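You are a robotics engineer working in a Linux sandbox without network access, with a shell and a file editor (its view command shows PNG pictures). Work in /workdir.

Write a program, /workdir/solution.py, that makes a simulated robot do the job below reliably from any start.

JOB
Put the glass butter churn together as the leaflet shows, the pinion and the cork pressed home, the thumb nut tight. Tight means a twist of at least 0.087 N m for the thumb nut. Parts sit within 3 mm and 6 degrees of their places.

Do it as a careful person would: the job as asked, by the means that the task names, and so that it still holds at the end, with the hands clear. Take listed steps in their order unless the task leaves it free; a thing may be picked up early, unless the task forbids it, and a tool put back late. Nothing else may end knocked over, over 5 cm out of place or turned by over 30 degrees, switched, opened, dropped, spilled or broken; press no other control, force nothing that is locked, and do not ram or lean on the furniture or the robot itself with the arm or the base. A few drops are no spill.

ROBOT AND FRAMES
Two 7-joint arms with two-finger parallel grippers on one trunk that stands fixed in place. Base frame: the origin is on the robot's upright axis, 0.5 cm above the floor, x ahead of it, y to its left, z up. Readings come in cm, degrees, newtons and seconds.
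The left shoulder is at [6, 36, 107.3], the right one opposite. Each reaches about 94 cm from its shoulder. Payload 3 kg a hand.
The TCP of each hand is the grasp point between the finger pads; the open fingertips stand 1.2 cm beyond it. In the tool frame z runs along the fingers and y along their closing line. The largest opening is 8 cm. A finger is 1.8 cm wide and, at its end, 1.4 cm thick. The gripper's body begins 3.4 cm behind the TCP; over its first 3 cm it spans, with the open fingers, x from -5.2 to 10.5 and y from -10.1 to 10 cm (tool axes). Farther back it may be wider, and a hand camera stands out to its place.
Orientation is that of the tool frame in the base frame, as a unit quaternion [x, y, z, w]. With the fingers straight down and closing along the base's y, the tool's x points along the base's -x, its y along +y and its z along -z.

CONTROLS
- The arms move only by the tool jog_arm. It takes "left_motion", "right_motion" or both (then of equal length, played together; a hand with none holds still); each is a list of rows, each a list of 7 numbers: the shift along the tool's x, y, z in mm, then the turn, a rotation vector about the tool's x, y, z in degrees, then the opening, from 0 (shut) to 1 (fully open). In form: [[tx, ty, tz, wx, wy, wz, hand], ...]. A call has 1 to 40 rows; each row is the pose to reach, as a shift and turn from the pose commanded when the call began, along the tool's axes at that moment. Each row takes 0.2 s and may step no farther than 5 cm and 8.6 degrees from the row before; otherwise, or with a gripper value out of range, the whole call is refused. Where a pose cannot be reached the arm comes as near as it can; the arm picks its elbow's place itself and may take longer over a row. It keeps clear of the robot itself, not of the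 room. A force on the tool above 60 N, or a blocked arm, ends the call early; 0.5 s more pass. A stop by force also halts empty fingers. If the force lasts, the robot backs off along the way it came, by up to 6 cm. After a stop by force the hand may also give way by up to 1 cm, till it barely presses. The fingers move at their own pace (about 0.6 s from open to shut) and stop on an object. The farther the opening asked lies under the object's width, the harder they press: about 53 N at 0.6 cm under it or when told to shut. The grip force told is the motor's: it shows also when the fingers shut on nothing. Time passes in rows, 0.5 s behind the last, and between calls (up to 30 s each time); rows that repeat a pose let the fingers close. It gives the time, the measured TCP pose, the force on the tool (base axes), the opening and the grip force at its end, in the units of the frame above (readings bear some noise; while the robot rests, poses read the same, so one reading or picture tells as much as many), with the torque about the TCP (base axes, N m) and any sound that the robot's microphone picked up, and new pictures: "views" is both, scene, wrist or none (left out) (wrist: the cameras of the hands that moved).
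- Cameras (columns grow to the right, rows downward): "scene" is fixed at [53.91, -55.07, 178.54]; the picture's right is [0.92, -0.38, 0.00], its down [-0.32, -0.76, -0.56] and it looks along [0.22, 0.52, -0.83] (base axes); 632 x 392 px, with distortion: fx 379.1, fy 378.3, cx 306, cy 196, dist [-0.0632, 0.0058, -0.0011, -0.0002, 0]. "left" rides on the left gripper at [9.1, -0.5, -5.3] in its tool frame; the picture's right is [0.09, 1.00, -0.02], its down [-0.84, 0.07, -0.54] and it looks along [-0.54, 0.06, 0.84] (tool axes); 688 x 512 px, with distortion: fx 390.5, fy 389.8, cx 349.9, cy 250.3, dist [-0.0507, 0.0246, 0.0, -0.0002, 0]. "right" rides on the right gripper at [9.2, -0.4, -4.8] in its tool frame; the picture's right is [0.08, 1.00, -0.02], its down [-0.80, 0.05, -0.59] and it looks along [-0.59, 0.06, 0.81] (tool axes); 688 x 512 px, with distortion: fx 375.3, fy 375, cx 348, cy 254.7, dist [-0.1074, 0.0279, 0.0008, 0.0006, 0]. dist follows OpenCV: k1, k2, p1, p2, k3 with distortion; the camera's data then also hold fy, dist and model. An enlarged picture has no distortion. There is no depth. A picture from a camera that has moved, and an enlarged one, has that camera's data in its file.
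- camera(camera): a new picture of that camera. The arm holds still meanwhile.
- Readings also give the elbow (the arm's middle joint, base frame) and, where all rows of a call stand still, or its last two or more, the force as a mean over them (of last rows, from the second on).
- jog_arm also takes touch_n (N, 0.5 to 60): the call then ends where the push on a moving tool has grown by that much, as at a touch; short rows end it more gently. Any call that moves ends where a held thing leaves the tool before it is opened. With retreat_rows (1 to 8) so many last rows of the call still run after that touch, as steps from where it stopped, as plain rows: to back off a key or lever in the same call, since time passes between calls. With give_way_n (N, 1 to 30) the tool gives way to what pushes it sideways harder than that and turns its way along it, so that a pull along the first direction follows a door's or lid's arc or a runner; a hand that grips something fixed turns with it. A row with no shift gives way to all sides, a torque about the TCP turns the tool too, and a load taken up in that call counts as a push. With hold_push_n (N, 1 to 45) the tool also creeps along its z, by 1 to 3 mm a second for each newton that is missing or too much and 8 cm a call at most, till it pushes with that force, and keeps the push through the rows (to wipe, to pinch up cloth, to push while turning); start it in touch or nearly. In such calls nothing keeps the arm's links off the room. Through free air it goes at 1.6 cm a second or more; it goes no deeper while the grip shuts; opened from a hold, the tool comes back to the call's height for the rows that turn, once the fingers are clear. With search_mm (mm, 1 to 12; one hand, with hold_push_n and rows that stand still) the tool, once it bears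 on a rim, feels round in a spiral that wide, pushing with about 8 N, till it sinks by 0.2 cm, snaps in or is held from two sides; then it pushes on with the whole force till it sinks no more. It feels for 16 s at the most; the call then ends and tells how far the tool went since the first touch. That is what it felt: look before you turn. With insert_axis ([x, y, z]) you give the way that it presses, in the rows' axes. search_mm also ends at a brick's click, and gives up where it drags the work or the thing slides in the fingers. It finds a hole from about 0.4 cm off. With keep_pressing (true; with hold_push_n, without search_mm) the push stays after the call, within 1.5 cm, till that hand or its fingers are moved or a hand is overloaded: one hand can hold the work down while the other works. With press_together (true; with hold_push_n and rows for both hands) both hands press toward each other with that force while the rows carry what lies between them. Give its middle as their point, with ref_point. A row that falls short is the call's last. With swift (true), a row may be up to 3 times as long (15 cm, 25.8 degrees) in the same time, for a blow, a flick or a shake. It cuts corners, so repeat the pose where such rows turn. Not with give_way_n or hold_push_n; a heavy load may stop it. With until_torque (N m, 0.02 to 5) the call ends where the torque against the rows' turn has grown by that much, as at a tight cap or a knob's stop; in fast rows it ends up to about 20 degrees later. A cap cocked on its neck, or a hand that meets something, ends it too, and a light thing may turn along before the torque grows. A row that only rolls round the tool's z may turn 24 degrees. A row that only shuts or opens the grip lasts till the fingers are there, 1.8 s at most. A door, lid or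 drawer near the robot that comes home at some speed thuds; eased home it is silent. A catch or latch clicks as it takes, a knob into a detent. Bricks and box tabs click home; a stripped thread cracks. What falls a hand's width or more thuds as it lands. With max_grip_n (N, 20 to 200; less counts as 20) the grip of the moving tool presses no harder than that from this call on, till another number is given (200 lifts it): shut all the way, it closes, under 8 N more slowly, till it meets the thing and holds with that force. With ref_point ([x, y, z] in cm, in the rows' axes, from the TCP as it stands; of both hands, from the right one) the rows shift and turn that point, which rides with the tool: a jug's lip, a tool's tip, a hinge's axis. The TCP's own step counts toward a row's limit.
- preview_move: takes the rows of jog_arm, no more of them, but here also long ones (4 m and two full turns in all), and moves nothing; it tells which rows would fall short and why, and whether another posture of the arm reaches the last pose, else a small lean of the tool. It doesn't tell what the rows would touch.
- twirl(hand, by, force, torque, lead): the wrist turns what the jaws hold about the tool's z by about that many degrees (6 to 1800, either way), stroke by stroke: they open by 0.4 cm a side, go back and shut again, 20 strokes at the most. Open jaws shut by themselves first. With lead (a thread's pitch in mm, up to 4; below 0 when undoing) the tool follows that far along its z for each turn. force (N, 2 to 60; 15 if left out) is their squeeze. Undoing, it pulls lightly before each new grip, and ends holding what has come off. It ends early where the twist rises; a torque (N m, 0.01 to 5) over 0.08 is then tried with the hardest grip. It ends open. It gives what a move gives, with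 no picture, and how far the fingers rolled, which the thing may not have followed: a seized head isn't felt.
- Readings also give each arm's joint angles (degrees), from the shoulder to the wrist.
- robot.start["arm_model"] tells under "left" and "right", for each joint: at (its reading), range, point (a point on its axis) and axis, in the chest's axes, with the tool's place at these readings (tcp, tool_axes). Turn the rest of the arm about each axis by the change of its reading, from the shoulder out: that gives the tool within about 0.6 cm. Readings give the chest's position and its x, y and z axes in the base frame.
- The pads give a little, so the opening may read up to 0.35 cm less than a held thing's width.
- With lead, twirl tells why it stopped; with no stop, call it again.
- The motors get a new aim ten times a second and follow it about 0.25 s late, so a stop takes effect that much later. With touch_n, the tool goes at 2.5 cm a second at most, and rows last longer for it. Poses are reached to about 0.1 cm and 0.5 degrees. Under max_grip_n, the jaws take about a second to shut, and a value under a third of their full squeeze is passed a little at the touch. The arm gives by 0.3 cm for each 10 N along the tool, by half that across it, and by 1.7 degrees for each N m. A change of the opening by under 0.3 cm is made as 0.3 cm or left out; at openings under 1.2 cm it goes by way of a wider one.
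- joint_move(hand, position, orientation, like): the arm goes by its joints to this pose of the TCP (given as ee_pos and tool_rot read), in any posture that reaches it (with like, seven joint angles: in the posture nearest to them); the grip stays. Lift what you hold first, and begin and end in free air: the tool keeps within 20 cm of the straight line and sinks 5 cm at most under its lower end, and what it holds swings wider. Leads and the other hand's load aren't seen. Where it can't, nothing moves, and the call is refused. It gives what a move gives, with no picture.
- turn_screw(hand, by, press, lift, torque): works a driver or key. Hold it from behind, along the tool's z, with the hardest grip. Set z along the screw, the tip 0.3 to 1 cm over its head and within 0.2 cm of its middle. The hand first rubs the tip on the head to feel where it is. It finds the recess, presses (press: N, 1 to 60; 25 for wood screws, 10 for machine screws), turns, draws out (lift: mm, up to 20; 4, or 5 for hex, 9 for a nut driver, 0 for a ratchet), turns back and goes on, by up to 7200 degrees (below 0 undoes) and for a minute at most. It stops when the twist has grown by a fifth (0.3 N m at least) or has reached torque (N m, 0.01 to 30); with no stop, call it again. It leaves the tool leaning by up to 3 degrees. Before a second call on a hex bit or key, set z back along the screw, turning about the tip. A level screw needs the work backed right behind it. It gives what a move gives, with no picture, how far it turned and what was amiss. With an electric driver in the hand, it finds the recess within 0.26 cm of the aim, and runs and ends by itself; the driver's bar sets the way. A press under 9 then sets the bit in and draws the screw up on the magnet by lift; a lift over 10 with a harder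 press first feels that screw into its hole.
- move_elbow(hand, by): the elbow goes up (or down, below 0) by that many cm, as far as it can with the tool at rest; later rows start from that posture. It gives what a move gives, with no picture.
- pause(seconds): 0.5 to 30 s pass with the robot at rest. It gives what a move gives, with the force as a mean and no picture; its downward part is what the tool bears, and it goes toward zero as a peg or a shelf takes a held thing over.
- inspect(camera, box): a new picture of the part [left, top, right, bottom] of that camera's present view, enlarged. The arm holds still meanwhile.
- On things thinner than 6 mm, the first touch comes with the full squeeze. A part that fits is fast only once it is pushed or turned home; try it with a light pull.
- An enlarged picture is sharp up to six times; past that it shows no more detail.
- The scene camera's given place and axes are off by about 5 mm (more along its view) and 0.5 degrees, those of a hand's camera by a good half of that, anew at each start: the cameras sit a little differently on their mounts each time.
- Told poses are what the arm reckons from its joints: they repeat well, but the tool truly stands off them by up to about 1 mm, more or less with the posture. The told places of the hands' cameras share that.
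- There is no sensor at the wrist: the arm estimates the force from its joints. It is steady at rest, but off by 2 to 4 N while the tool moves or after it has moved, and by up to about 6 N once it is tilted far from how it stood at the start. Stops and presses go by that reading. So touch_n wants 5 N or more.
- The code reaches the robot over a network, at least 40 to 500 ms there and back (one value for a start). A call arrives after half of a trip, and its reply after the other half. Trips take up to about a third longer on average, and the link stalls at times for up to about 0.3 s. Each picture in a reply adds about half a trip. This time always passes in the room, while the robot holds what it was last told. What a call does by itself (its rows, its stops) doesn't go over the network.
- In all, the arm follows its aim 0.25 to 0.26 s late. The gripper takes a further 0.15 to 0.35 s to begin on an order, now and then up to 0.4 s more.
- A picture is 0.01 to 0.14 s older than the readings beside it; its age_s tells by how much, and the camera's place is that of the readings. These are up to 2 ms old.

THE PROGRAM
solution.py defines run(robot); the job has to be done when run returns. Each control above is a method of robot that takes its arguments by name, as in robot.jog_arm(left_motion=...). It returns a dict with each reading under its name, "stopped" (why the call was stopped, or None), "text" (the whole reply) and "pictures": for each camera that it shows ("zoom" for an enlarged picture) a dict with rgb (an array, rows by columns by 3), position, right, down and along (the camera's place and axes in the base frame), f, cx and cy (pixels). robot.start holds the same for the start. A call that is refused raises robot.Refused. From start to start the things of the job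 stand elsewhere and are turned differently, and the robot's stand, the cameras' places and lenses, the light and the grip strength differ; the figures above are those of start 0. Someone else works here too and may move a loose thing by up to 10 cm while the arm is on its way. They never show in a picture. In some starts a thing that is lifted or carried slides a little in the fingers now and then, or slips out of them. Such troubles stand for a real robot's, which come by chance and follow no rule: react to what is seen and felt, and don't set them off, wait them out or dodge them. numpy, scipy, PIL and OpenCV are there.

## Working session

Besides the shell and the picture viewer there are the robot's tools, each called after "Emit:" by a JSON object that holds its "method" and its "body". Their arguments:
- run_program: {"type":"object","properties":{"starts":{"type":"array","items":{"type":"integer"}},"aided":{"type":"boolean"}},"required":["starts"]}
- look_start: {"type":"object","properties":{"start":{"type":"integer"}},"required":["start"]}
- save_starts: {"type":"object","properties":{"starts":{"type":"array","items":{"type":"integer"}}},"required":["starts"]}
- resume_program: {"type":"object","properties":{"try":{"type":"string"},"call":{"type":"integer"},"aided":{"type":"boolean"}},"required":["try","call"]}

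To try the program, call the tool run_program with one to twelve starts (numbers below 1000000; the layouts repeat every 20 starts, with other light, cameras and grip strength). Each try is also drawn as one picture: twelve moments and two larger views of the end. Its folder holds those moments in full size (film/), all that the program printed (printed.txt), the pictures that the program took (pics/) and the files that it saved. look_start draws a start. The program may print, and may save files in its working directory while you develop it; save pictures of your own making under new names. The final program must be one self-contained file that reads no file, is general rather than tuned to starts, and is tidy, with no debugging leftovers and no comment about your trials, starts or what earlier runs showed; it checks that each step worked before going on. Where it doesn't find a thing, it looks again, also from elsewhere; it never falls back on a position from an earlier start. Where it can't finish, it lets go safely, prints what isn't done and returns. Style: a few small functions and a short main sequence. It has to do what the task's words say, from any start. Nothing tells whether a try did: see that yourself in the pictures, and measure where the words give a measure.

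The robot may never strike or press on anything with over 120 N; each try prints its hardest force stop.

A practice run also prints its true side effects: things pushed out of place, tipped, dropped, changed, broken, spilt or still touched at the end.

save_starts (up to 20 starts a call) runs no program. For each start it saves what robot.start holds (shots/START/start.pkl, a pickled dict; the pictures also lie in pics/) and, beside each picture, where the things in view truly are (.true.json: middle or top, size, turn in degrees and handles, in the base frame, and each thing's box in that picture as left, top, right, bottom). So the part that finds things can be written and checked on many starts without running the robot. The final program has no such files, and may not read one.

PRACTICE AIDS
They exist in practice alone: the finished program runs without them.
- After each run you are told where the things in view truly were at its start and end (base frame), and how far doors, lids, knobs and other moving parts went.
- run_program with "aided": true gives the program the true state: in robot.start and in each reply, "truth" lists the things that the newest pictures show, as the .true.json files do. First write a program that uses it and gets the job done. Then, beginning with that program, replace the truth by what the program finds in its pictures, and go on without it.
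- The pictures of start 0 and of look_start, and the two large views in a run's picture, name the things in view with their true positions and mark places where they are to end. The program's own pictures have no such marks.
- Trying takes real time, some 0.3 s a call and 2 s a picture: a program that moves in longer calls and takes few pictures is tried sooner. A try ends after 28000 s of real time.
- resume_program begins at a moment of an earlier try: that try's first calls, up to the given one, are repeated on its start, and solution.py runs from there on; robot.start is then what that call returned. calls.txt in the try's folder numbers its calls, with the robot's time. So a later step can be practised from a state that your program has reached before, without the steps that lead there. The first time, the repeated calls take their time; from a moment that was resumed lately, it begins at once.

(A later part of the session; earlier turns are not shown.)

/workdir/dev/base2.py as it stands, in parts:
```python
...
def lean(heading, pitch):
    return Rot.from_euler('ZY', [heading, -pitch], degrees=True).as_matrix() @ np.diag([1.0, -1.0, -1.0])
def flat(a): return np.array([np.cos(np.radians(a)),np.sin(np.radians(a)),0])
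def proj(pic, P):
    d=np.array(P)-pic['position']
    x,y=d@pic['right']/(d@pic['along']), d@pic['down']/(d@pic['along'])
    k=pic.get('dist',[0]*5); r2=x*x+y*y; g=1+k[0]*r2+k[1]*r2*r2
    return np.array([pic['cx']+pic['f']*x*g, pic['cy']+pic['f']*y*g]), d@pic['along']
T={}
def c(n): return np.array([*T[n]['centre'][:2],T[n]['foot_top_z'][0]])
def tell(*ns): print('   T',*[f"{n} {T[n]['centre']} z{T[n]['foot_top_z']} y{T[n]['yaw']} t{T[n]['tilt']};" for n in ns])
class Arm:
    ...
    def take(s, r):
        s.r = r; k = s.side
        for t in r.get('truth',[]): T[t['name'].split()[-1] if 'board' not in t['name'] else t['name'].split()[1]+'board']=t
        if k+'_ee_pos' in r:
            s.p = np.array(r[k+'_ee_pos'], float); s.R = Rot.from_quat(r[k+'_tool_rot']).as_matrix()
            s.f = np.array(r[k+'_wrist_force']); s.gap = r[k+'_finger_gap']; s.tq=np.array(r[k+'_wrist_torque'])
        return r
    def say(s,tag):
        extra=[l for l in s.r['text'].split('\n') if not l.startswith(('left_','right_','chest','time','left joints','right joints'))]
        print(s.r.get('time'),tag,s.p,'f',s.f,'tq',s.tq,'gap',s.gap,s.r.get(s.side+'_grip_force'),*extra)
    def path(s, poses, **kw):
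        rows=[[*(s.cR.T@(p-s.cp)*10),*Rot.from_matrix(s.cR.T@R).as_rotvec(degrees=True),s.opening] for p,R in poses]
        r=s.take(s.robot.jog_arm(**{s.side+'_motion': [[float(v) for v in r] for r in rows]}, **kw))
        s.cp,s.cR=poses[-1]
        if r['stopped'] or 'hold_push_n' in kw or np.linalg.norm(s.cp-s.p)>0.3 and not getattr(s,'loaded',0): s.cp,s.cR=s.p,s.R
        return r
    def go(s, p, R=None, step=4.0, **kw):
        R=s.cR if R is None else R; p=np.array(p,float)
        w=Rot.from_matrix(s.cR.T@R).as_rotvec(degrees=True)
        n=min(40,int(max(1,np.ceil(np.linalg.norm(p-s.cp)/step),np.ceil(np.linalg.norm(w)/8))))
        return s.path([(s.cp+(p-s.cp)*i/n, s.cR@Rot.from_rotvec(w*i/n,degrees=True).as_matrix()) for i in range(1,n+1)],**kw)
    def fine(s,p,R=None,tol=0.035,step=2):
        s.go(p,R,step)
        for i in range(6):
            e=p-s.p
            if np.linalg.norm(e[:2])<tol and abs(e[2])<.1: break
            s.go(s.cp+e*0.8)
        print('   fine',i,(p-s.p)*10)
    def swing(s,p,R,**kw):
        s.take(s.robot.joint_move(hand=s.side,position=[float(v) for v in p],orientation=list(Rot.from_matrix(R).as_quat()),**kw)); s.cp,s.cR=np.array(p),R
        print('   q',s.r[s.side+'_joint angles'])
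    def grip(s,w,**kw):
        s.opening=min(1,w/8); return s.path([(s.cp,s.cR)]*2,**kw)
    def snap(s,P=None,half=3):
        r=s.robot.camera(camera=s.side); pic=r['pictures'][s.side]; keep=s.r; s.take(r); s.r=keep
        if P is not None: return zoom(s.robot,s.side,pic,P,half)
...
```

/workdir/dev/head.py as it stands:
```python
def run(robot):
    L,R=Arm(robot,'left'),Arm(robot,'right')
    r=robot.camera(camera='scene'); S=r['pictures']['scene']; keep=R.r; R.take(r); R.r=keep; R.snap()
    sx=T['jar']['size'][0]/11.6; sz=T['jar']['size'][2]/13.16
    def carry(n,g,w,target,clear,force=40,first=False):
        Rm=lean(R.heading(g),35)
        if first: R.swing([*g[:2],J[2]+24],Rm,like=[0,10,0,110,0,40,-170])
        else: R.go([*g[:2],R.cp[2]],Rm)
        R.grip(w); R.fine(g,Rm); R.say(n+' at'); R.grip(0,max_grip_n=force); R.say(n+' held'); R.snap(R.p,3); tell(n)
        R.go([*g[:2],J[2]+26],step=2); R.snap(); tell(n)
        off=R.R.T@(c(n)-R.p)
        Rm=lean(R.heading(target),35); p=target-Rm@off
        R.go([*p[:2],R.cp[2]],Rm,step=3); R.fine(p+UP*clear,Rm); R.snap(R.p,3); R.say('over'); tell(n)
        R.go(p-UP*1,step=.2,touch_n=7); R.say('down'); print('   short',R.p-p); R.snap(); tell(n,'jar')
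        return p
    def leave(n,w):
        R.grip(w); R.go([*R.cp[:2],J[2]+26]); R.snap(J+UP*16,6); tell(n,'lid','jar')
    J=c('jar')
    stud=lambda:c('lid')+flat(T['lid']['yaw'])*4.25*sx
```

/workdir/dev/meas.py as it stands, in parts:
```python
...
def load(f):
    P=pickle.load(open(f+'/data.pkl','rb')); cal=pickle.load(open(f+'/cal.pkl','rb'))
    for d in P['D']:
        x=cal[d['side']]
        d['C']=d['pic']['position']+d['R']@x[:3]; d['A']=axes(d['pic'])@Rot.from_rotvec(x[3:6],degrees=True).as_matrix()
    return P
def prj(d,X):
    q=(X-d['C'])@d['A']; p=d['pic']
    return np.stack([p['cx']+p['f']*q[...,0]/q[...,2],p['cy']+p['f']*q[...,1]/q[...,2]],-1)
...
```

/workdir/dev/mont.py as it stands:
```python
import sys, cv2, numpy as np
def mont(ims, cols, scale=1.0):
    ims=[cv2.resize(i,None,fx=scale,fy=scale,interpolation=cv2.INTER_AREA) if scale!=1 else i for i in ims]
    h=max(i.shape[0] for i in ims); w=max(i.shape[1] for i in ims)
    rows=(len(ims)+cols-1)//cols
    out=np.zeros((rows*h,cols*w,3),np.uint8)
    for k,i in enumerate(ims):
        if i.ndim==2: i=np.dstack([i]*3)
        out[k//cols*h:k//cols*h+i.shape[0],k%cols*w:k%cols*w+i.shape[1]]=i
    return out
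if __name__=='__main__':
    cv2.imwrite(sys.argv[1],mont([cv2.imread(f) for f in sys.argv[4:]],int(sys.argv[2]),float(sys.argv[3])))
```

```bash
cd /workdir; d=$(ls -d runs/* | tail -1); head -6 $d/printed.txt | cut -c1-170; tail -1 $d/calls.txt
```

```text
185.2 [-0.09  0.04  0.04] [-1.8  1.3 -0.2] [70.4, 0.9, 112.3] 69.0 -6.0 -6.0
195.5 [ 0.03 -0.06 -0.04] [-1.4  1.1  2.7] [70.4, 0.8, 112.2] -1.0 -7.0 -8.0
204.9 [-0.06 -0.03 -0.06] [-0.8 -0.3  2.3] [70.4, 0.8, 112.2] -71.0 -7.0 -8.0
214.7 [-0.01 -0.12 -0.07] [-2.3 -0.8  2. ] [70.3, 0.7, 112.2] -141.0 -7.0 -9.0
224.3 [ 0.07 -0.21 -0.19] [-2.3 -0.2  1.3] [70.3, 0.7, 112.2] 149.0 -8.0 -10.0
233.8 [-0.1  -0.02  0.01] [-3.6  0.7  2.8] [70.3, 0.6, 112.1] 79.0 -8.0 -10.0
266 392.7 s jog_arm
```

```bash
cd /workdir; cat dev/base2.py dev/head.py > solution.py; cat >> solution.py <<'EOF'
    a=T['wheel']['yaw']; N=c('nut')
    R.go(R.cp+UP*7); R.swing(N+UP*8,lean(a+180+35,0),like=[20,20,0,80,0,80,0]); R.fine(N+UP*1.95); R.snap(R.p,4); R.say('at')
    R0=R.cR
    for k in range(12):
        r=R.take(robot.twirl(hand='right',by=70,force=15,torque=0.15,lead=1.25)); R.cp,R.cR=R.p,R.R; R.say('tw')
        R.snap(); print('    ',T['nut']['centre'],T['nut']['yaw'],T['wheel']['yaw'],T['lid']['yaw'],T['jar']['centre'])
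        R.go([*N[:2],R.p[2]],R0)
    tell('jar','nut')
EOF
```

```text
(no output)
```

Emit:
{"method": "resume_program", "body": {"try": "011_start12", "call": 266, "aided": true}}

```text
start 12: the program ran to its end; ended at 554 s after 43 calls; force stops 0; side effects: the hand isn't clear of churn nut; picture: runs/012_start12/film.png
truly, at the start (base frame, cm): butter churn jar middle [66.1, 1.3, 100.5], turned -69.0 degrees; churn paddle middle [69.2, 36.4, 103.1], turned 125.0 degrees; churn lid middle [64.9, 20.4, 97.9], turned -4.0 degrees; crank wheel middle [70.9, -26.6, 99.2], turned 47.0 degrees; steel washer middle [75.5, -35.3, 96.2], turned 2.0 degrees; cork bung middle [74.9, -16.1, 96.3], turned 2.0 degrees; brass pinion middle [66.9, -15.8, 95.9], turned 74.0 degrees; thumb nut middle [65.8, -37.5, 95.9], turned 106.0 degrees; churn lid board middle [68.3, 27.0, 95.7], turned -97.0 degrees; churn gear board middle [70.2, -26.3, 95.0], turned -88.0 degrees
truly, at the end (base frame, cm): butter churn jar middle [74.1, -2.3, 100.5], turned -151.0 degrees; churn paddle middle [74.1, -2.2, 103.1], turned 12.0 degrees; churn lid middle [74.2, -2.1, 108.9], turned 161.0 degrees; crank wheel middle [70.2, -0.8, 112.3], turned -53.0 degrees; steel washer middle [70.1, -0.7, 110.6], turned -24.0 degrees; cork bung middle [74.9, -16.1, 96.3], turned 2.0 degrees; brass pinion middle [74.1, -2.2, 110.1], turned 8.0 degrees; thumb nut middle [70.1, -0.7, 111.6], turned 106.0 degrees; churn lid board middle [68.3, 27.0, 95.7], turned -97.0 degrees; apple ring middle [85.8, -15.5, 94.4], turned -2.0 degrees; churn gear board middle [70.2, -26.3, 95.0], turned -88.0 degrees; breakfast bowl middle [90.2, 18.5, 97.9], turned -2.0 degrees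; apple ring middle [86.0, -23.2, 94.4], turned 178.0 degrees; larder cupboard drawer middle [84.9, -14.6, 80.4], slid to 0.0 (shut 0.0, open 62.0); apple ring middle [86.3, -31.0, 94.4], turned -2.0 degrees; fruit dryer heat dial middle [98.0, -24.2, 97.6], turned to 0.0 degrees (shut 0.0, open 210.0)
truly, parts that move: fruit dryer heat dial turns from 0 (shut) to 210 (open) degrees: 0 at the start, 0 to 0 on the way, 0 at the end; larder cupboard drawer slides from 0 (shut) to 620 (open) mm: 0 at the start, 0 to 0 on the way, 0 at the end; fruit dryer top tray slides from 0 (shut) to 168 (open) mm: 0 at the start, 0 to 0 on the way, 0 at the end; kitchen scale tare button slides from 0 (shut) to 2 (open) mm: -0 at the start, -0 to -0 on the way, -0 at the end
1.6] tq [ 0.04 -0.04  0.14] gap 3.36 0.1
409.2 tw [ 69.91  -0.71 112.84] f [-1.2 -0.1  1.1] tq [-0.12 -0.09  0.08] gap 3.8 0.0 fingers rolled: 70.0 strokes: 2
     [69.9, -0.7, 111.7] -35.0 -24.0 -31.0 [66.1, 1.4, 100.5]
419.8 tw [ 69.88  -0.74 112.81] f [-1.4 -1.   1.6] tq [-0.04 -0.12 -0.01] gap 3.95 0.1 fingers rolled: 70.0 strokes: 2
     [69.9, -0.7, 111.7] -105.0 -24.0 -30.0 [66.1, 1.4, 100.5]
430.3 tw [ 69.89  -0.74 112.76] f [-0.8 -1.1  1.4] tq [-0.06 -0.08  0.03] gap 3.78 0.0 fingers rolled: 70.0 strokes: 2
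     [69.9, -0.7, 111.7] -174.0 -24.0 -30.0 [66.1, 1.4, 100.5]
440.5 tw [ 69.86  -0.65 112.75] f [-1.9 -0.7  0.4] tq [ 0.04 -0.16  0.15] gap 3.93 0.1 fingers rolled: 70.0 strokes: 2
     [69.9, -0.6, 111.7] 116.0 -23.0 -29.0 [66.1, 1.4, 100.5]
451.0 tw [ 69.91  -0.73 112.74] f [-0.2 -0.8  0.6] tq [0.04 0.07 0.13] gap 3.86 0.1 fingers rolled: 70.0 strokes: 2
     [69.9, -0.7, 111.6] 45.0 -24.0 -30.0 [66.1, 1.4, 100.5]
461.5 tw [ 69.91  -0.71 112.69] f [-2.5 -0.5  1.1] tq [-0.08 -0.24  0.31] gap 3.91 0.2 fingers rolled: 70.0 strokes: 2
     [69.9, -0.7, 111.6] -25.0 -24.0 -30.0 [66.1, 1.4, 100.5]
473.3 tw [ 69.85  -0.7  112.71] f [-0.6 -0.4  1.7] tq [-0.12  0.    0.13] gap 3.97 0.1 fingers rolled: 70.0 strokes: 2
     [69.9, -0.8, 111.6] -82.0 -25.0 -31.0 [66.1, 1.4, 100.5]
489.5 tw [ 69.86  -0.78 112.69] f [-0.4  0.   1.9] tq [-0.12 -0.15  0.06] gap 4.05 0.0 fingers rolled: 9.0 strokes: 2 stopped: the twist at the wrist rose to the torque asked for
     [69.7, -0.8, 111.6] -92.0 -32.0 -38.0 [66.3, 1.9, 100.5]
506.0 tw [ 69.68  -0.78 112.71] f [-0.5 -1.   0.8] tq [-0.01  0.16  0.08] gap 3.88 0.0 fingers rolled: 29.0 strokes: 2 stopped: the twist at the wrist rose to the torque asked for
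     [69.5, -0.6, 111.6] -133.0 -73.0 -78.0 [68.6, 3.6, 100.5]
517.1 tw [ 69.43  -0.32 112.75] f [-0.3 -1.7  0.7] tq [ 0.19 -0.04  0.13] gap 3.93 0.1 fingers rolled: 70.0 strokes: 2
     [69.2, 0.0, 111.6] 159.0 -107.0 -146.0 [72.7, 2.5, 100.5]
537.4 tw [ 70.73  -0.17 112.74] f [-1.  -1.9  1.5] tq [ 0.13 -0.02  0.14] gap 3.8 0.0 fingers rolled: 70.0 strokes: 2
     [70.2, 0.0, 111.6] 102.0 -57.0 157.0 [74.2, -1.6, 100.5]
552.7 tw [ 69.86  -0.69 112.72] f [-1.6 -0.3  1.8] tq [-0.06  0.    0.17] gap 3.97 0.1 fingers rolled: 2.0 strokes: 2 stopped: the twist at the wrist rose to the torque asked for
     [70.1, -0.7, 111.6] 106.0 -54.0 161.0 [74.1, -2.3, 100.5]
   T jar [74.1, -2.3, 100.5] z[94.0, 106.9] y-151.0 t0; nut [70.1, -0.7, 111.6] z[110.8, 112.4] y106.0 t0;
```

```bash
cd /workdir; d=$(ls -d runs/* | tail -1); head -16 $d/printed.txt | cut -c1-270; tail -1 $d/calls.txt
```

```text
   q [30.0, 45.8, -3.0, 32.0, 2.2, 102.0, 18.7]
   fine 0 [ 0.2 -0.2  0. ]
400.9 at [ 69.88  -0.68 112.85] f [-1.4 -0.8  1.6] tq [ 0.04 -0.04  0.14] gap 3.36 0.1
409.2 tw [ 69.91  -0.71 112.84] f [-1.2 -0.1  1.1] tq [-0.12 -0.09  0.08] gap 3.8 0.0 fingers rolled: 70.0 strokes: 2
     [69.9, -0.7, 111.7] -35.0 -24.0 -31.0 [66.1, 1.4, 100.5]
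419.8 tw [ 69.88  -0.74 112.81] f [-1.4 -1.   1.6] tq [-0.04 -0.12 -0.01] gap 3.95 0.1 fingers rolled: 70.0 strokes: 2
     [69.9, -0.7, 111.7] -105.0 -24.0 -30.0 [66.1, 1.4, 100.5]
430.3 tw [ 69.89  -0.74 112.76] f [-0.8 -1.1  1.4] tq [-0.06 -0.08  0.03] gap 3.78 0.0 fingers rolled: 70.0 strokes: 2
     [69.9, -0.7, 111.7] -174.0 -24.0 -30.0 [66.1, 1.4, 100.5]
440.5 tw [ 69.86  -0.65 112.75] f [-1.9 -0.7  0.4] tq [ 0.04 -0.16  0.15] gap 3.93 0.1 fingers rolled: 70.0 strokes: 2
     [69.9, -0.6, 111.7] 116.0 -23.0 -29.0 [66.1, 1.4, 100.5]
451.0 tw [ 69.91  -0.73 112.74] f [-0.2 -0.8  0.6] tq [0.04 0.07 0.13] gap 3.86 0.1 fingers rolled: 70.0 strokes: 2
     [69.9, -0.7, 111.6] 45.0 -24.0 -30.0 [66.1, 1.4, 100.5]
461.5 tw [ 69.91  -0.71 112.69] f [-2.5 -0.5  1.1] tq [-0.08 -0.24  0.31] gap 3.91 0.2 fingers rolled: 70.0 strokes: 2
     [69.9, -0.7, 111.6] -25.0 -24.0 -30.0 [66.1, 1.4, 100.5]
473.3 tw [ 69.85  -0.7  112.71] f [-0.6 -0.4  1.7] tq [-0.12  0.    0.13] gap 3.97 0.1 fingers rolled: 70.0 strokes: 2
309 554.0 s jog_arm
```

```bash
cd /workdir; sed -n 20,28p runs/012_start12/calls.txt
cat dev/base2.py dev/head.py > solution.py; cat >> solution.py <<'EOF'
    a=T['wheel']['yaw']; N=c('nut')
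    def show(tag):
        r=R.r; ex=[l[:70] for l in r['text'].split('\n') if not l.startswith(('left_','right_','chest','time','right joints'))]
        R.snap(); print(tag,r['time'],round(np.degrees(np.arctan2(-R.R[1,0],-R.R[0,0])),1),R.tq,R.f,R.gap,'rel',T['nut']['yaw']-T['lid']['yaw'],T['wheel']['yaw'],T['lid']['yaw'],T['jar']['centre'][:2],*ex)
    def roll(d,n=1,**kw): R.path([(R.cp,R.cR@Rot.from_euler('z',d*i/n,degrees=True).as_matrix()) for i in range(1,n+1)],**kw)
    R.grip(0,max_grip_n=20); show('shut'); print([k for k in R.r])
    roll(40,2); show('40')
    for k in range(12): roll(2.5); show(k)
    R.grip(3.4); show('open')
    roll(-40,2); R.grip(0,max_grip_n=60); show('shut')
    R.path([(R.cp,R.cR)]*6,hold_push_n=30,keep_pressing=True); show('press')
    for k in range(6): roll(2.5,2,hold_push_n=30,keep_pressing=True); show(k)
    R.grip(3.4); show('open')
EOF
```

```text
20 30.5 s jog_arm
21 32.1 s jog_arm
22 33.5 s jog_arm
23 36.0 s jog_arm
24 36.8 s jog_arm
25 37.7 s jog_arm
26 38.5 s jog_arm
27 39.3 s jog_arm
28 40.2 s jog_arm
```

Emit:
{"method": "resume_program", "body": {"try": "012_start12", "call": 291, "aided": true}}

```text
start 12: the program ran to its end; ended at 497 s after 51 calls; force stops 0; side effects: churn wheel is still touched; picture: runs/013_start12/film.png
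truly, at the start (base frame, cm): butter churn jar middle [66.1, 1.3, 100.5], turned -69.0 degrees; churn paddle middle [69.2, 36.4, 103.1], turned 125.0 degrees; churn lid middle [64.9, 20.4, 97.9], turned -4.0 degrees; crank wheel middle [70.9, -26.6, 99.2], turned 47.0 degrees; steel washer middle [75.5, -35.3, 96.2], turned 2.0 degrees; cork bung middle [74.9, -16.1, 96.3], turned 2.0 degrees; brass pinion middle [66.9, -15.8, 95.9], turned 74.0 degrees; thumb nut middle [65.8, -37.5, 95.9], turned 106.0 degrees; churn lid board middle [68.3, 27.0, 95.7], turned -97.0 degrees; churn gear board middle [70.2, -26.3, 95.0], turned -88.0 degrees
truly, at the end (base frame, cm): butter churn jar middle [66.6, 2.2, 100.5], turned -77.0 degrees; churn paddle middle [66.6, 2.2, 103.1], turned 87.0 degrees; churn lid middle [66.6, 2.2, 108.9], turned -42.0 degrees; crank wheel middle [70.0, -0.7, 112.3], turned -38.0 degrees; steel washer middle [69.8, -0.7, 110.5], turned -1.0 degrees; cork bung middle [74.9, -16.1, 96.3], turned 2.0 degrees; brass pinion middle [66.6, 2.2, 110.1], turned 82.0 degrees; thumb nut middle [69.8, -0.7, 111.6], turned -97.0 degrees; churn lid board middle [68.3, 27.0, 95.7], turned -97.0 degrees; apple ring middle [85.8, -15.5, 94.4], turned -2.0 degrees; churn gear board middle [70.2, -26.3, 95.0], turned -88.0 degrees; breakfast bowl middle [90.2, 18.5, 97.9], turned -2.0 degrees; apple ring middle [86.0, -23.2, 94.4], turned 178.0 degrees; larder cupboard drawer middle [84.9, -14.6, 80.4], slid to 0.0 (shut 0.0, open 62.0); apple ring middle [86.3, -31.0, 94.4], turned -2.0 degrees; fruit dryer heat dial middle [98.0, -24.2, 97.6], turned to 0.0 degrees (shut 0.0, open 210.0)
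truly, parts that move: larder cupboard drawer slides from 0 (shut) to 620 (open) mm: 0 at the start, 0 to 0 on the way, 0 at the end; fruit dryer heat dial turns from 0 (shut) to 210 (open) degrees: 0 at the start, 0 to 0 on the way, 0 at the end; fruit dryer top tray slides from 0 (shut) to 168 (open) mm: 0 at the start, 0 to 0 on the way, 0 at the end
ol_rot', 'left_wrist_force', 'left_mean force', 'left_wrist_torque', 'left_finger_gap', 'left_grip_force', 'left_joint angles', 'left_elbow', 'right_ee_pos', 'right_tool_rot', 'right_wrist_force', 'right_mean force', 'right_wrist_torque', 'right_finger_gap', 'right_grip_force', 'right_joint angles', 'right_elbow', "right joints allow a turn about the tool's z of", 'chest position', 'chest axes', 'truth', 'pictures']
40 467.9 -30.2 [-0.12 -0.09  0.08] [-1.  -1.   0.5] 2.51 rel -35.0 -24.0 -30.0 [66.1, 1.4]
0 468.9 -32.3 [-0.08 -0.13  0.18] [-0.6 -2.8  1.1] 2.51 rel -37.0 -24.0 -30.0 [66.1, 1.4]
1 469.9 -34.9 [-0.03 -0.16  0.14] [-1.7 -0.8  0.1] 2.51 rel -40.0 -24.0 -30.0 [66.1, 1.4]
2 471.0 -37.4 [-0.07 -0.14  0.18] [-1.7 -0.9  1.1] 2.51 rel -41.0 -25.0 -31.0 [66.1, 1.4]
3 472.1 -39.9 [-0.15 -0.12  0.19] [-1.6 -1.   1.1] 2.51 rel -43.0 -24.0 -31.0 [66.1, 1.4]
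4 473.1 -42.5 [-0.13 -0.2   0.22] [-2.5 -2.4  1. ] 2.51 rel -45.0 -24.0 -30.0 [66.1, 1.4]
5 474.9 -44.7 [-0.06 -0.14  0.18] [-0.7 -0.9  0.8] 2.45 rel -45.0 -24.0 -30.0 [66.1, 1.4]
6 476.0 -47.1 [ 0.02 -0.04  0.23] [-1.7 -3.3  0.7] 2.43 rel -44.0 -24.0 -30.0 [66.1, 1.4]
7 477.8 -49.9 [ 0.07 -0.15  0.13] [-2.1 -2.3  0.4] 2.39 rel -44.0 -23.0 -30.0 [66.1, 1.4]
8 478.8 -52.2 [ 0.   -0.04  0.19] [-2.6 -3.   0.6] 2.39 rel -46.0 -24.0 -30.0 [66.1, 1.4]
9 479.9 -54.8 [0.12 0.   0.25] [-2.2 -3.6  0.5] 2.39 rel -49.0 -24.0 -30.0 [66.1, 1.4]
10 480.9 -57.2 [0.07 0.08 0.32] [-2.1 -4.9  1.3] 2.39 rel -50.0 -25.0 -31.0 [66.1, 1.4]
11 481.9 -59.7 [-0.11  0.08  0.26] [-2.3 -3.9  0.2] 2.39 rel -53.0 -25.0 -31.0 [66.1, 1.4]
open 483.4 -59.7 [-0.07  0.02  0.13] [-1.  -1.4 -0.1] 3.38 rel -52.0 -25.0 -31.0 [66.1, 1.4]
shut 486.1 -20.1 [-0.14 -0.15 -0.01] [-2.1 -0.5  1.2] 2.38 rel -52.0 -25.0 -31.0 [66.1, 1.4]
press 488.1 -19.9 [-0.29  0.09  0.08] [-3.  -2.7 29.4] 2.36 rel -53.0 -25.0 -31.0 [66.1, 1.4]
0 489.3 -21.9 [-0.27  0.21  0.18] [-2.1 -3.  29.1] 2.36 rel -55.0 -25.0 -31.0 [66.1, 1.4]
1 490.6 -24.2 [-0.32  0.14  0.37] [-1.5 -3.1 29.7] 2.36 rel -55.0 -27.0 -33.0 [66.2, 1.5]
2 491.8 -26.6 [-0.37  0.12  0.32] [-3.1 -3.7 30.1] 2.36 rel -55.0 -30.0 -36.0 [66.3, 1.7]
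3 493.0 -29.3 [-0.37  0.21  0.43] [-2.2 -4.5 29.8] 2.36 rel -56.0 -32.0 -38.0 [66.3, 1.8]
4 494.3 -31.6 [-0.3   0.18  0.4 ] [-2.4 -4.1 29. ] 2.36 rel -55.0 -35.0 -41.0 [66.4, 2.0]
5 495.5 -34.2 [-0.3   0.35  0.42] [-2.5 -3.8 29.8] 2.36 rel -56.0 -37.0 -43.0 [66.6, 2.2]
open 497.0 -34.6 [-0.15  0.04  0.17] [-1.4 -0.3  9.4] 3.36 rel -55.0 -38.0 -42.0 [66.6, 2.2]
```

```bash
cd /workdir; d=$(ls -d runs/* | tail -1); head -6 $d/printed.txt | cut -c1-570; tail -1 $d/calls.txt
```

```text
shut 466.6 10.1 [-0.12 -0.37  0.17] [-2.1 -0.7  1.5] 2.51 rel 6.0 -24.0 -30.0 [66.1, 1.4]
['stopped', 'text', 'time', 'left_ee_pos', 'left_tool_rot', 'left_wrist_force', 'left_mean force', 'left_wrist_torque', 'left_finger_gap', 'left_grip_force', 'left_joint angles', 'left_elbow', 'right_ee_pos', 'right_tool_rot', 'right_wrist_force', 'right_mean force', 'right_wrist_torque', 'right_finger_gap', 'right_grip_force', 'right_joint angles', 'right_elbow', "right joints allow a turn about the tool's z of", 'chest position', 'chest axes', 'truth', 'pictures']
40 467.9 -30.2 [-0.12 -0.09  0.08] [-1.  -1.   0.5] 2.51 rel -35.0 -24.0 -30.0 [66.1, 1.4]
0 468.9 -32.3 [-0.08 -0.13  0.18] [-0.6 -2.8  1.1] 2.51 rel -37.0 -24.0 -30.0 [66.1, 1.4]
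1 469.9 -34.9 [-0.03 -0.16  0.14] [-1.7 -0.8  0.1] 2.51 rel -40.0 -24.0 -30.0 [66.1, 1.4]
2 471.0 -37.4 [-0.07 -0.14  0.18] [-1.7 -0.9  1.1] 2.51 rel -41.0 -25.0 -31.0 [66.1, 1.4]
342 497.1 s camera
```

```bash
cd /workdir
cat > /tmp/c.py <<'EOF'
import sys; sys.path.insert(0,'/workdir/dev')
import json,pickle,numpy as np,cv2
from base2 import proj,flat
S={}
for s in range(20):
    st=pickle.load(open(f'shots/{s}/start.pkl','rb'))
    for c in ['left','right']:
        pic=st['pictures'][c]; im=np.log(pic['rgb'].astype(float)+6)
        ch=np.dstack([im[...,0]-im[...,1],im[...,2]-im[...,1],im[...,1]]); med=np.median(ch.reshape(-1,3),0); ch-=med
        S.setdefault('med',[]).append(med)
        for t in json.load(open(f'shots/{s}/pics/000_{c}.true.json'))['things']:
            n=t['name'].split()[-1]; P=np.array([*t['centre'][:2],t['foot_top_z'][1]]); z0=t['foot_top_z'][0]
            if n=='lid': P+=flat(t['yaw']+90)*3.3; P[2]=z0+1.6
            if n=='wheel': P+=flat(t['yaw']+130)*1.8; P[2]=z0+.9
            if n=='washer': P+=flat(90)*.7
            if n=='paddle': P+=flat(t['yaw'])*2; P[2]=z0+7
            if n=='jar': P[2]=z0+1; P+=flat(90)*2.5
            if n=='board': P[2]=z0+1; P[0]-=7
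            if n=='ring': P[0]+=1.8
            if n in('pinion',): P[2]-=1.2
            (u,v),_=proj(pic,P)
            if 5<u<680 and 5<v<350: S.setdefault(n,[]).append(np.median(ch[int(v)-1:int(v)+2,int(u)-1:int(u)+2].reshape(-1,3),0))
for n,a in S.items():
    a=np.array(a); print(n,len(a),'rg',np.percentile(a[:,0],[0,10,50,90,100]),'bg',np.percentile(a[:,1],[0,10,50,90,100]),'l',np.percentile(a[:,2],[0,50,100]))
EOF
python3 /tmp/c.py
cat > /tmp/f.py <<'EOF'
import sys; sys.path.insert(0,'/workdir/dev')
from meas import *
from scipy.ndimage import map_coordinates, gaussian_filter1d
def lines(k,s,g):
    t=np.linspace(0,1,20)[:,None]
    a=np.array([k[0],s*(g/2+k[1]),-.45]); b=np.array([k[0],s*(g/2+k[1]),.75])
    c=np.array([.75,s*(g/2+k[2]),k[3]]); d=np.array([-.7,s*(g/2+k[2]),k[3]])
    return [a+(b-a)*t, c+(d-c)*t]
k0=np.array([.9,.92,.8,-.57]); OBS=[]
for f in (4,8,9):
    P=load(f'runs/005_start{f}')
    for side in ('left','right'):
        F=[d for d in P['D'] if d['tag']=='finger' and d['side']==side]; d0=F[0]
        C=np.diag([-1,1,-1.])@(d0['C']-d0['p']); A=np.diag([-1,1,-1.])@d0['A']; obs=[]
        for i,d in enumerate(F):
            s=(-1,1)[i%2]; v=dict(C=C,A=A,pic=d['pic']); g=np.log(d['pic']['rgb'].mean(2)+8)
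            for j,Ln in enumerate(lines(k0,s,d['gap'])):
                uv=prj(v,Ln); t=uv[-1]-uv[0]; t/=np.linalg.norm(t); n=np.array([t[1],-t[0]]); n*=np.sign(n[0])*s
                o=np.arange(-22,22.1,.5); q=uv[:,None]+o[None,:,None]*n
                pr=gaussian_filter1d(np.exp(map_coordinates(g,[q[...,1],q[...,0]],order=1)),2.5,axis=1,order=1)
                obs.append((v,s,d['gap'],j,uv+o[pr.argmax(1)][:,None]*n))
        OBS.append((f,side,obs))
def res(x,parts=False):
    out=[]
    for i,(f,side,obs) in enumerate(OBS):
        for v,s,g,j,uv in obs:
            m=prj(dict(v,C=v['C']+x[4+3*i:7+3*i]),lines(x[:4],s,g)[j]); t=m[-1]-m[0]; t/=np.linalg.norm(t)
            out.append((uv-m[0])@[t[1],-t[0]])
    if parts: return out
    return np.r_[np.concatenate(out),x[4:].reshape(-1,3).mean(0)*3000]
s=least_squares(res,np.r_[k0,np.zeros(18)],loss='soft_l1'); print(s.x[:4]); print(s.x[4:].reshape(-1,3))
print(np.array([np.median(o) for o in res(s.x,True)]).reshape(6,-1).round(1)); print([[o[2] for o in O[2][::4]] for O in OBS])
EOF
python3 /tmp/f.py
```

```text
med 40 rg [-0.09  0.    0.06  0.11  0.16] bg [-0.23 -0.17 -0.1  -0.04  0.02] l [4.6  4.93 5.11]
jar 35 rg [-0.11 -0.09 -0.06 -0.05 -0.05] bg [-0.04 -0.03 -0.01  0.02  0.04] l [-0.38 -0.25 -0.06]
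lid 24 rg [-0.53 -0.49 -0.41 -0.36 -0.03] bg [-0.15 -0.11 -0.05  0.03  0.13] l [-0.85 -0.59  0.07]
board 42 rg [-0.44  0.04  0.07  0.11  0.14] bg [-0.24 -0.19 -0.1  -0.05 -0.02] l [-0.32  0.08  0.33]
wheel 22 rg [0.16 0.64 0.96 1.09 1.17] bg [-0.62 -0.39 -0.01  0.19  0.35] l [-1.42 -1.07 -0.45]
washer 19 rg [-0.01 -0.    0.02  0.07  0.13] bg [-0.09 -0.08 -0.04  0.02  0.05] l [-0.6  -0.25  0.05]
bung 29 rg [0.1  0.2  0.23 0.27 0.32] bg [-0.54 -0.47 -0.35 -0.19 -0.09] l [-0.41 -0.2   0.  ]
pinion 30 rg [0.2  0.28 0.35 0.43 0.48] bg [-2.21 -1.96 -1.22 -0.78 -0.53] l [-1.6  -0.63 -0.35]
nut 20 rg [0.19 0.2  0.25 0.35 0.36] bg [-1.97 -1.62 -1.26 -0.85 -0.69] l [-0.76 -0.59 -0.4 ]
paddle 15 rg [0.2  0.21 0.24 0.29 0.35] bg [-0.7  -0.6  -0.4  -0.23 -0.19] l [-0.77 -0.27  0.04]
ring 10 rg [0.01 0.02 0.04 0.06 0.07] bg [-0.23 -0.23 -0.19 -0.15 -0.15] l [0.09 0.15 0.23]
bowl 1 rg [0.04 0.04 0.04 0.04 0.04] bg [-0.04 -0.04 -0.04 -0.04 -0.04] l [-0.57 -0.57 -0.57]
heart 1 rg [-0.24 -0.24 -0.24 -0.24 -0.24] bg [-0.71 -0.71 -0.71 -0.71 -0.71] l [0.01 0.01 0.01]
[ 0.898  0.951  0.815 -0.535]
[[ 0.003 -0.001 -0.053]
 [ 0.078 -0.008  0.029]
 [-0.055  0.023  0.053]
 [-0.161 -0.005 -0.049]
 [ 0.131 -0.062 -0.068]
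 [ 0.003 -0.039  0.089]]
[[ 0.4  0.   0.7  0.3  0.2  0.5  0.5  0.3  0.4  0.5 -0.4  0.2]
 [ 0.1 -0.4  0.  -0.3 -0.3  0.1  0.  -0.1 -0.2  0.  -0.5 -0.2]
 [ 0.2  9.1  0.3 -3.8  0.5  7.9  0.4  1.4 -0.1 -8.9 -0.9 13.9]
 [ 1.4  2.6 14.6 11.8  1.2  6.6  8.6  4.3 -1.   5.8 -6.3 -0.9]
 [ 9.3 -0.7 -7.1  5.9  7.8 -0.6 -0.3  3.5 -2.6  4.6 22.2 -8.2]
 [-1.3 -0.4 -1.  -0.2 -1.2 -0.5 -0.7 -0.7  0.6 -0.3 -0.1 -0.7]]
[[8.01, 8.01, 3.22], [8.01, 8.01, 3.15], [8.0, 8.0, 3.15], [8.0, 8.0, 3.21], [8.0, 8.0, 3.19], [8.0, 8.0, 3.22]]
```

```bash
cd /workdir && ls && cat dev/base2.py && nproc && free -g
```

```text
dev
pics
runs
shots
solution.py
start0
import numpy as np, cv2, pickle
from scipy.spatial.transform import Rotation as Rot
np.set_printoptions(suppress=True, precision=2, linewidth=200)
DOWN = np.diag([-1.0, 1.0, -1.0]); UP=np.array([0,0,1.0])
def lean(heading, pitch):
    return Rot.from_euler('ZY', [heading, -pitch], degrees=True).as_matrix() @ np.diag([1.0, -1.0, -1.0])
def flat(a): return np.array([np.cos(np.radians(a)),np.sin(np.radians(a)),0])
def proj(pic, P):
    d=np.array(P)-pic['position']
    x,y=d@pic['right']/(d@pic['along']), d@pic['down']/(d@pic['along'])
    k=pic.get('dist',[0]*5); r2=x*x+y*y; g=1+k[0]*r2+k[1]*r2*r2
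    return np.array([pic['cx']+pic['f']*x*g, pic['cy']+pic['f']*y*g]), d@pic['along']
T={}
def c(n): return np.array([*T[n]['centre'][:2],T[n]['foot_top_z'][0]])
def tell(*ns): print('   T',*[f"{n} {T[n]['centre']} z{T[n]['foot_top_z']} y{T[n]['yaw']} t{T[n]['tilt']};" for n in ns])
class Arm:
    def __init__(s, robot, side):
        s.robot, s.side = robot, side
        s.take(robot.start); s.opening = min(1,s.gap/8); s.cp,s.cR=s.p,s.R
        s.shoulder=np.array([6,36 if side=='left' else -36,107.3])
    def heading(s,P): d=P-s.shoulder; return np.degrees(np.arctan2(d[1],d[0]))
    def take(s, r):
        s.r = r; k = s.side
        for t in r.get('truth',[]): T[t['name'].split()[-1] if 'board' not in t['name'] else t['name'].split()[1]+'board']=t
        if k+'_ee_pos' in r:
            s.p = np.array(r[k+'_ee_pos'], float); s.R = Rot.from_quat(r[k+'_tool_rot']).as_matrix()
            s.f = np.array(r[k+'_wrist_force']); s.gap = r[k+'_finger_gap']; s.tq=np.array(r[k+'_wrist_torque'])
        return r
    def say(s,tag):
        extra=[l for l in s.r['text'].split('\n') if not l.startswith(('left_','right_','chest','time','left joints','right joints'))]
        print(s.r.get('time'),tag,s.p,'f',s.f,'tq',s.tq,'gap',s.gap,s.r.get(s.side+'_grip_force'),*extra)
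    def path(s, poses, **kw):
        rows=[[*(s.cR.T@(p-s.cp)*10),*Rot.from_matrix(s.cR.T@R).as_rotvec(degrees=True),s.opening] for p,R in poses]
        r=s.take(s.robot.jog_arm(**{s.side+'_motion': [[float(v) for v in r] for r in rows]}, **kw))
        s.cp,s.cR=poses[-1]
        if r['stopped'] or 'hold_push_n' in kw or np.linalg.norm(s.cp-s.p)>0.3 and not getattr(s,'loaded',0): s.cp,s.cR=s.p,s.R
        return r
    def go(s, p, R=None, step=4.0, **kw):
        R=s.cR if R is None else R; p=np.array(p,float)
        w=Rot.from_matrix(s.cR.T@R).as_rotvec(degrees=True)
        n=min(40,int(max(1,np.ceil(np.linalg.norm(p-s.cp)/step),np.ceil(np.linalg.norm(w)/8))))
        return s.path([(s.cp+(p-s.cp)*i/n, s.cR@Rot.from_rotvec(w*i/n,degrees=True).as_matrix()) for i in range(1,n+1)],**kw)
    def fine(s,p,R=None,tol=0.035,step=2):
        s.go(p,R,step)
        for i in range(6):
            e=p-s.p
            if np.linalg.norm(e[:2])<tol and abs(e[2])<.1: break
            s.go(s.cp+e*0.8)
        print('   fine',i,(p-s.p)*10)
    def swing(s,p,R,**kw):
        s.take(s.robot.joint_move(hand=s.side,position=[float(v) for v in p],orientation=list(Rot.from_matrix(R).as_quat()),**kw)); s.cp,s.cR=np.array(p),R
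        print('   q',s.r[s.side+'_joint angles'])
    def grip(s,w,**kw):
        s.opening=min(1,w/8); return s.path([(s.cp,s.cR)]*2,**kw)
    def snap(s,P=None,half=3):
        r=s.robot.camera(camera=s.side); pic=r['pictures'][s.side]; keep=s.r; s.take(r); s.r=keep
        if P is not None: return zoom(s.robot,s.side,pic,P,half)
def zoom(robot, side, pic, P, half):
    (u,v),z=proj(pic,P); h=half*pic['f']/z
    H,W=pic['rgb'].shape[:2]
    box=np.clip([u-h*W/H,v-h,u+h*W/H,v+h],0,[W,H,W,H])
    try: return robot.inspect(camera=side, box=[int(b) for b in box])['pictures']['zoom']
    except robot.Refused as e: print(e, box)
2
               total        used        free      shared  buff/cache   available
Mem:               3           0           3           0           0           3
Swap:              0           0           0
```

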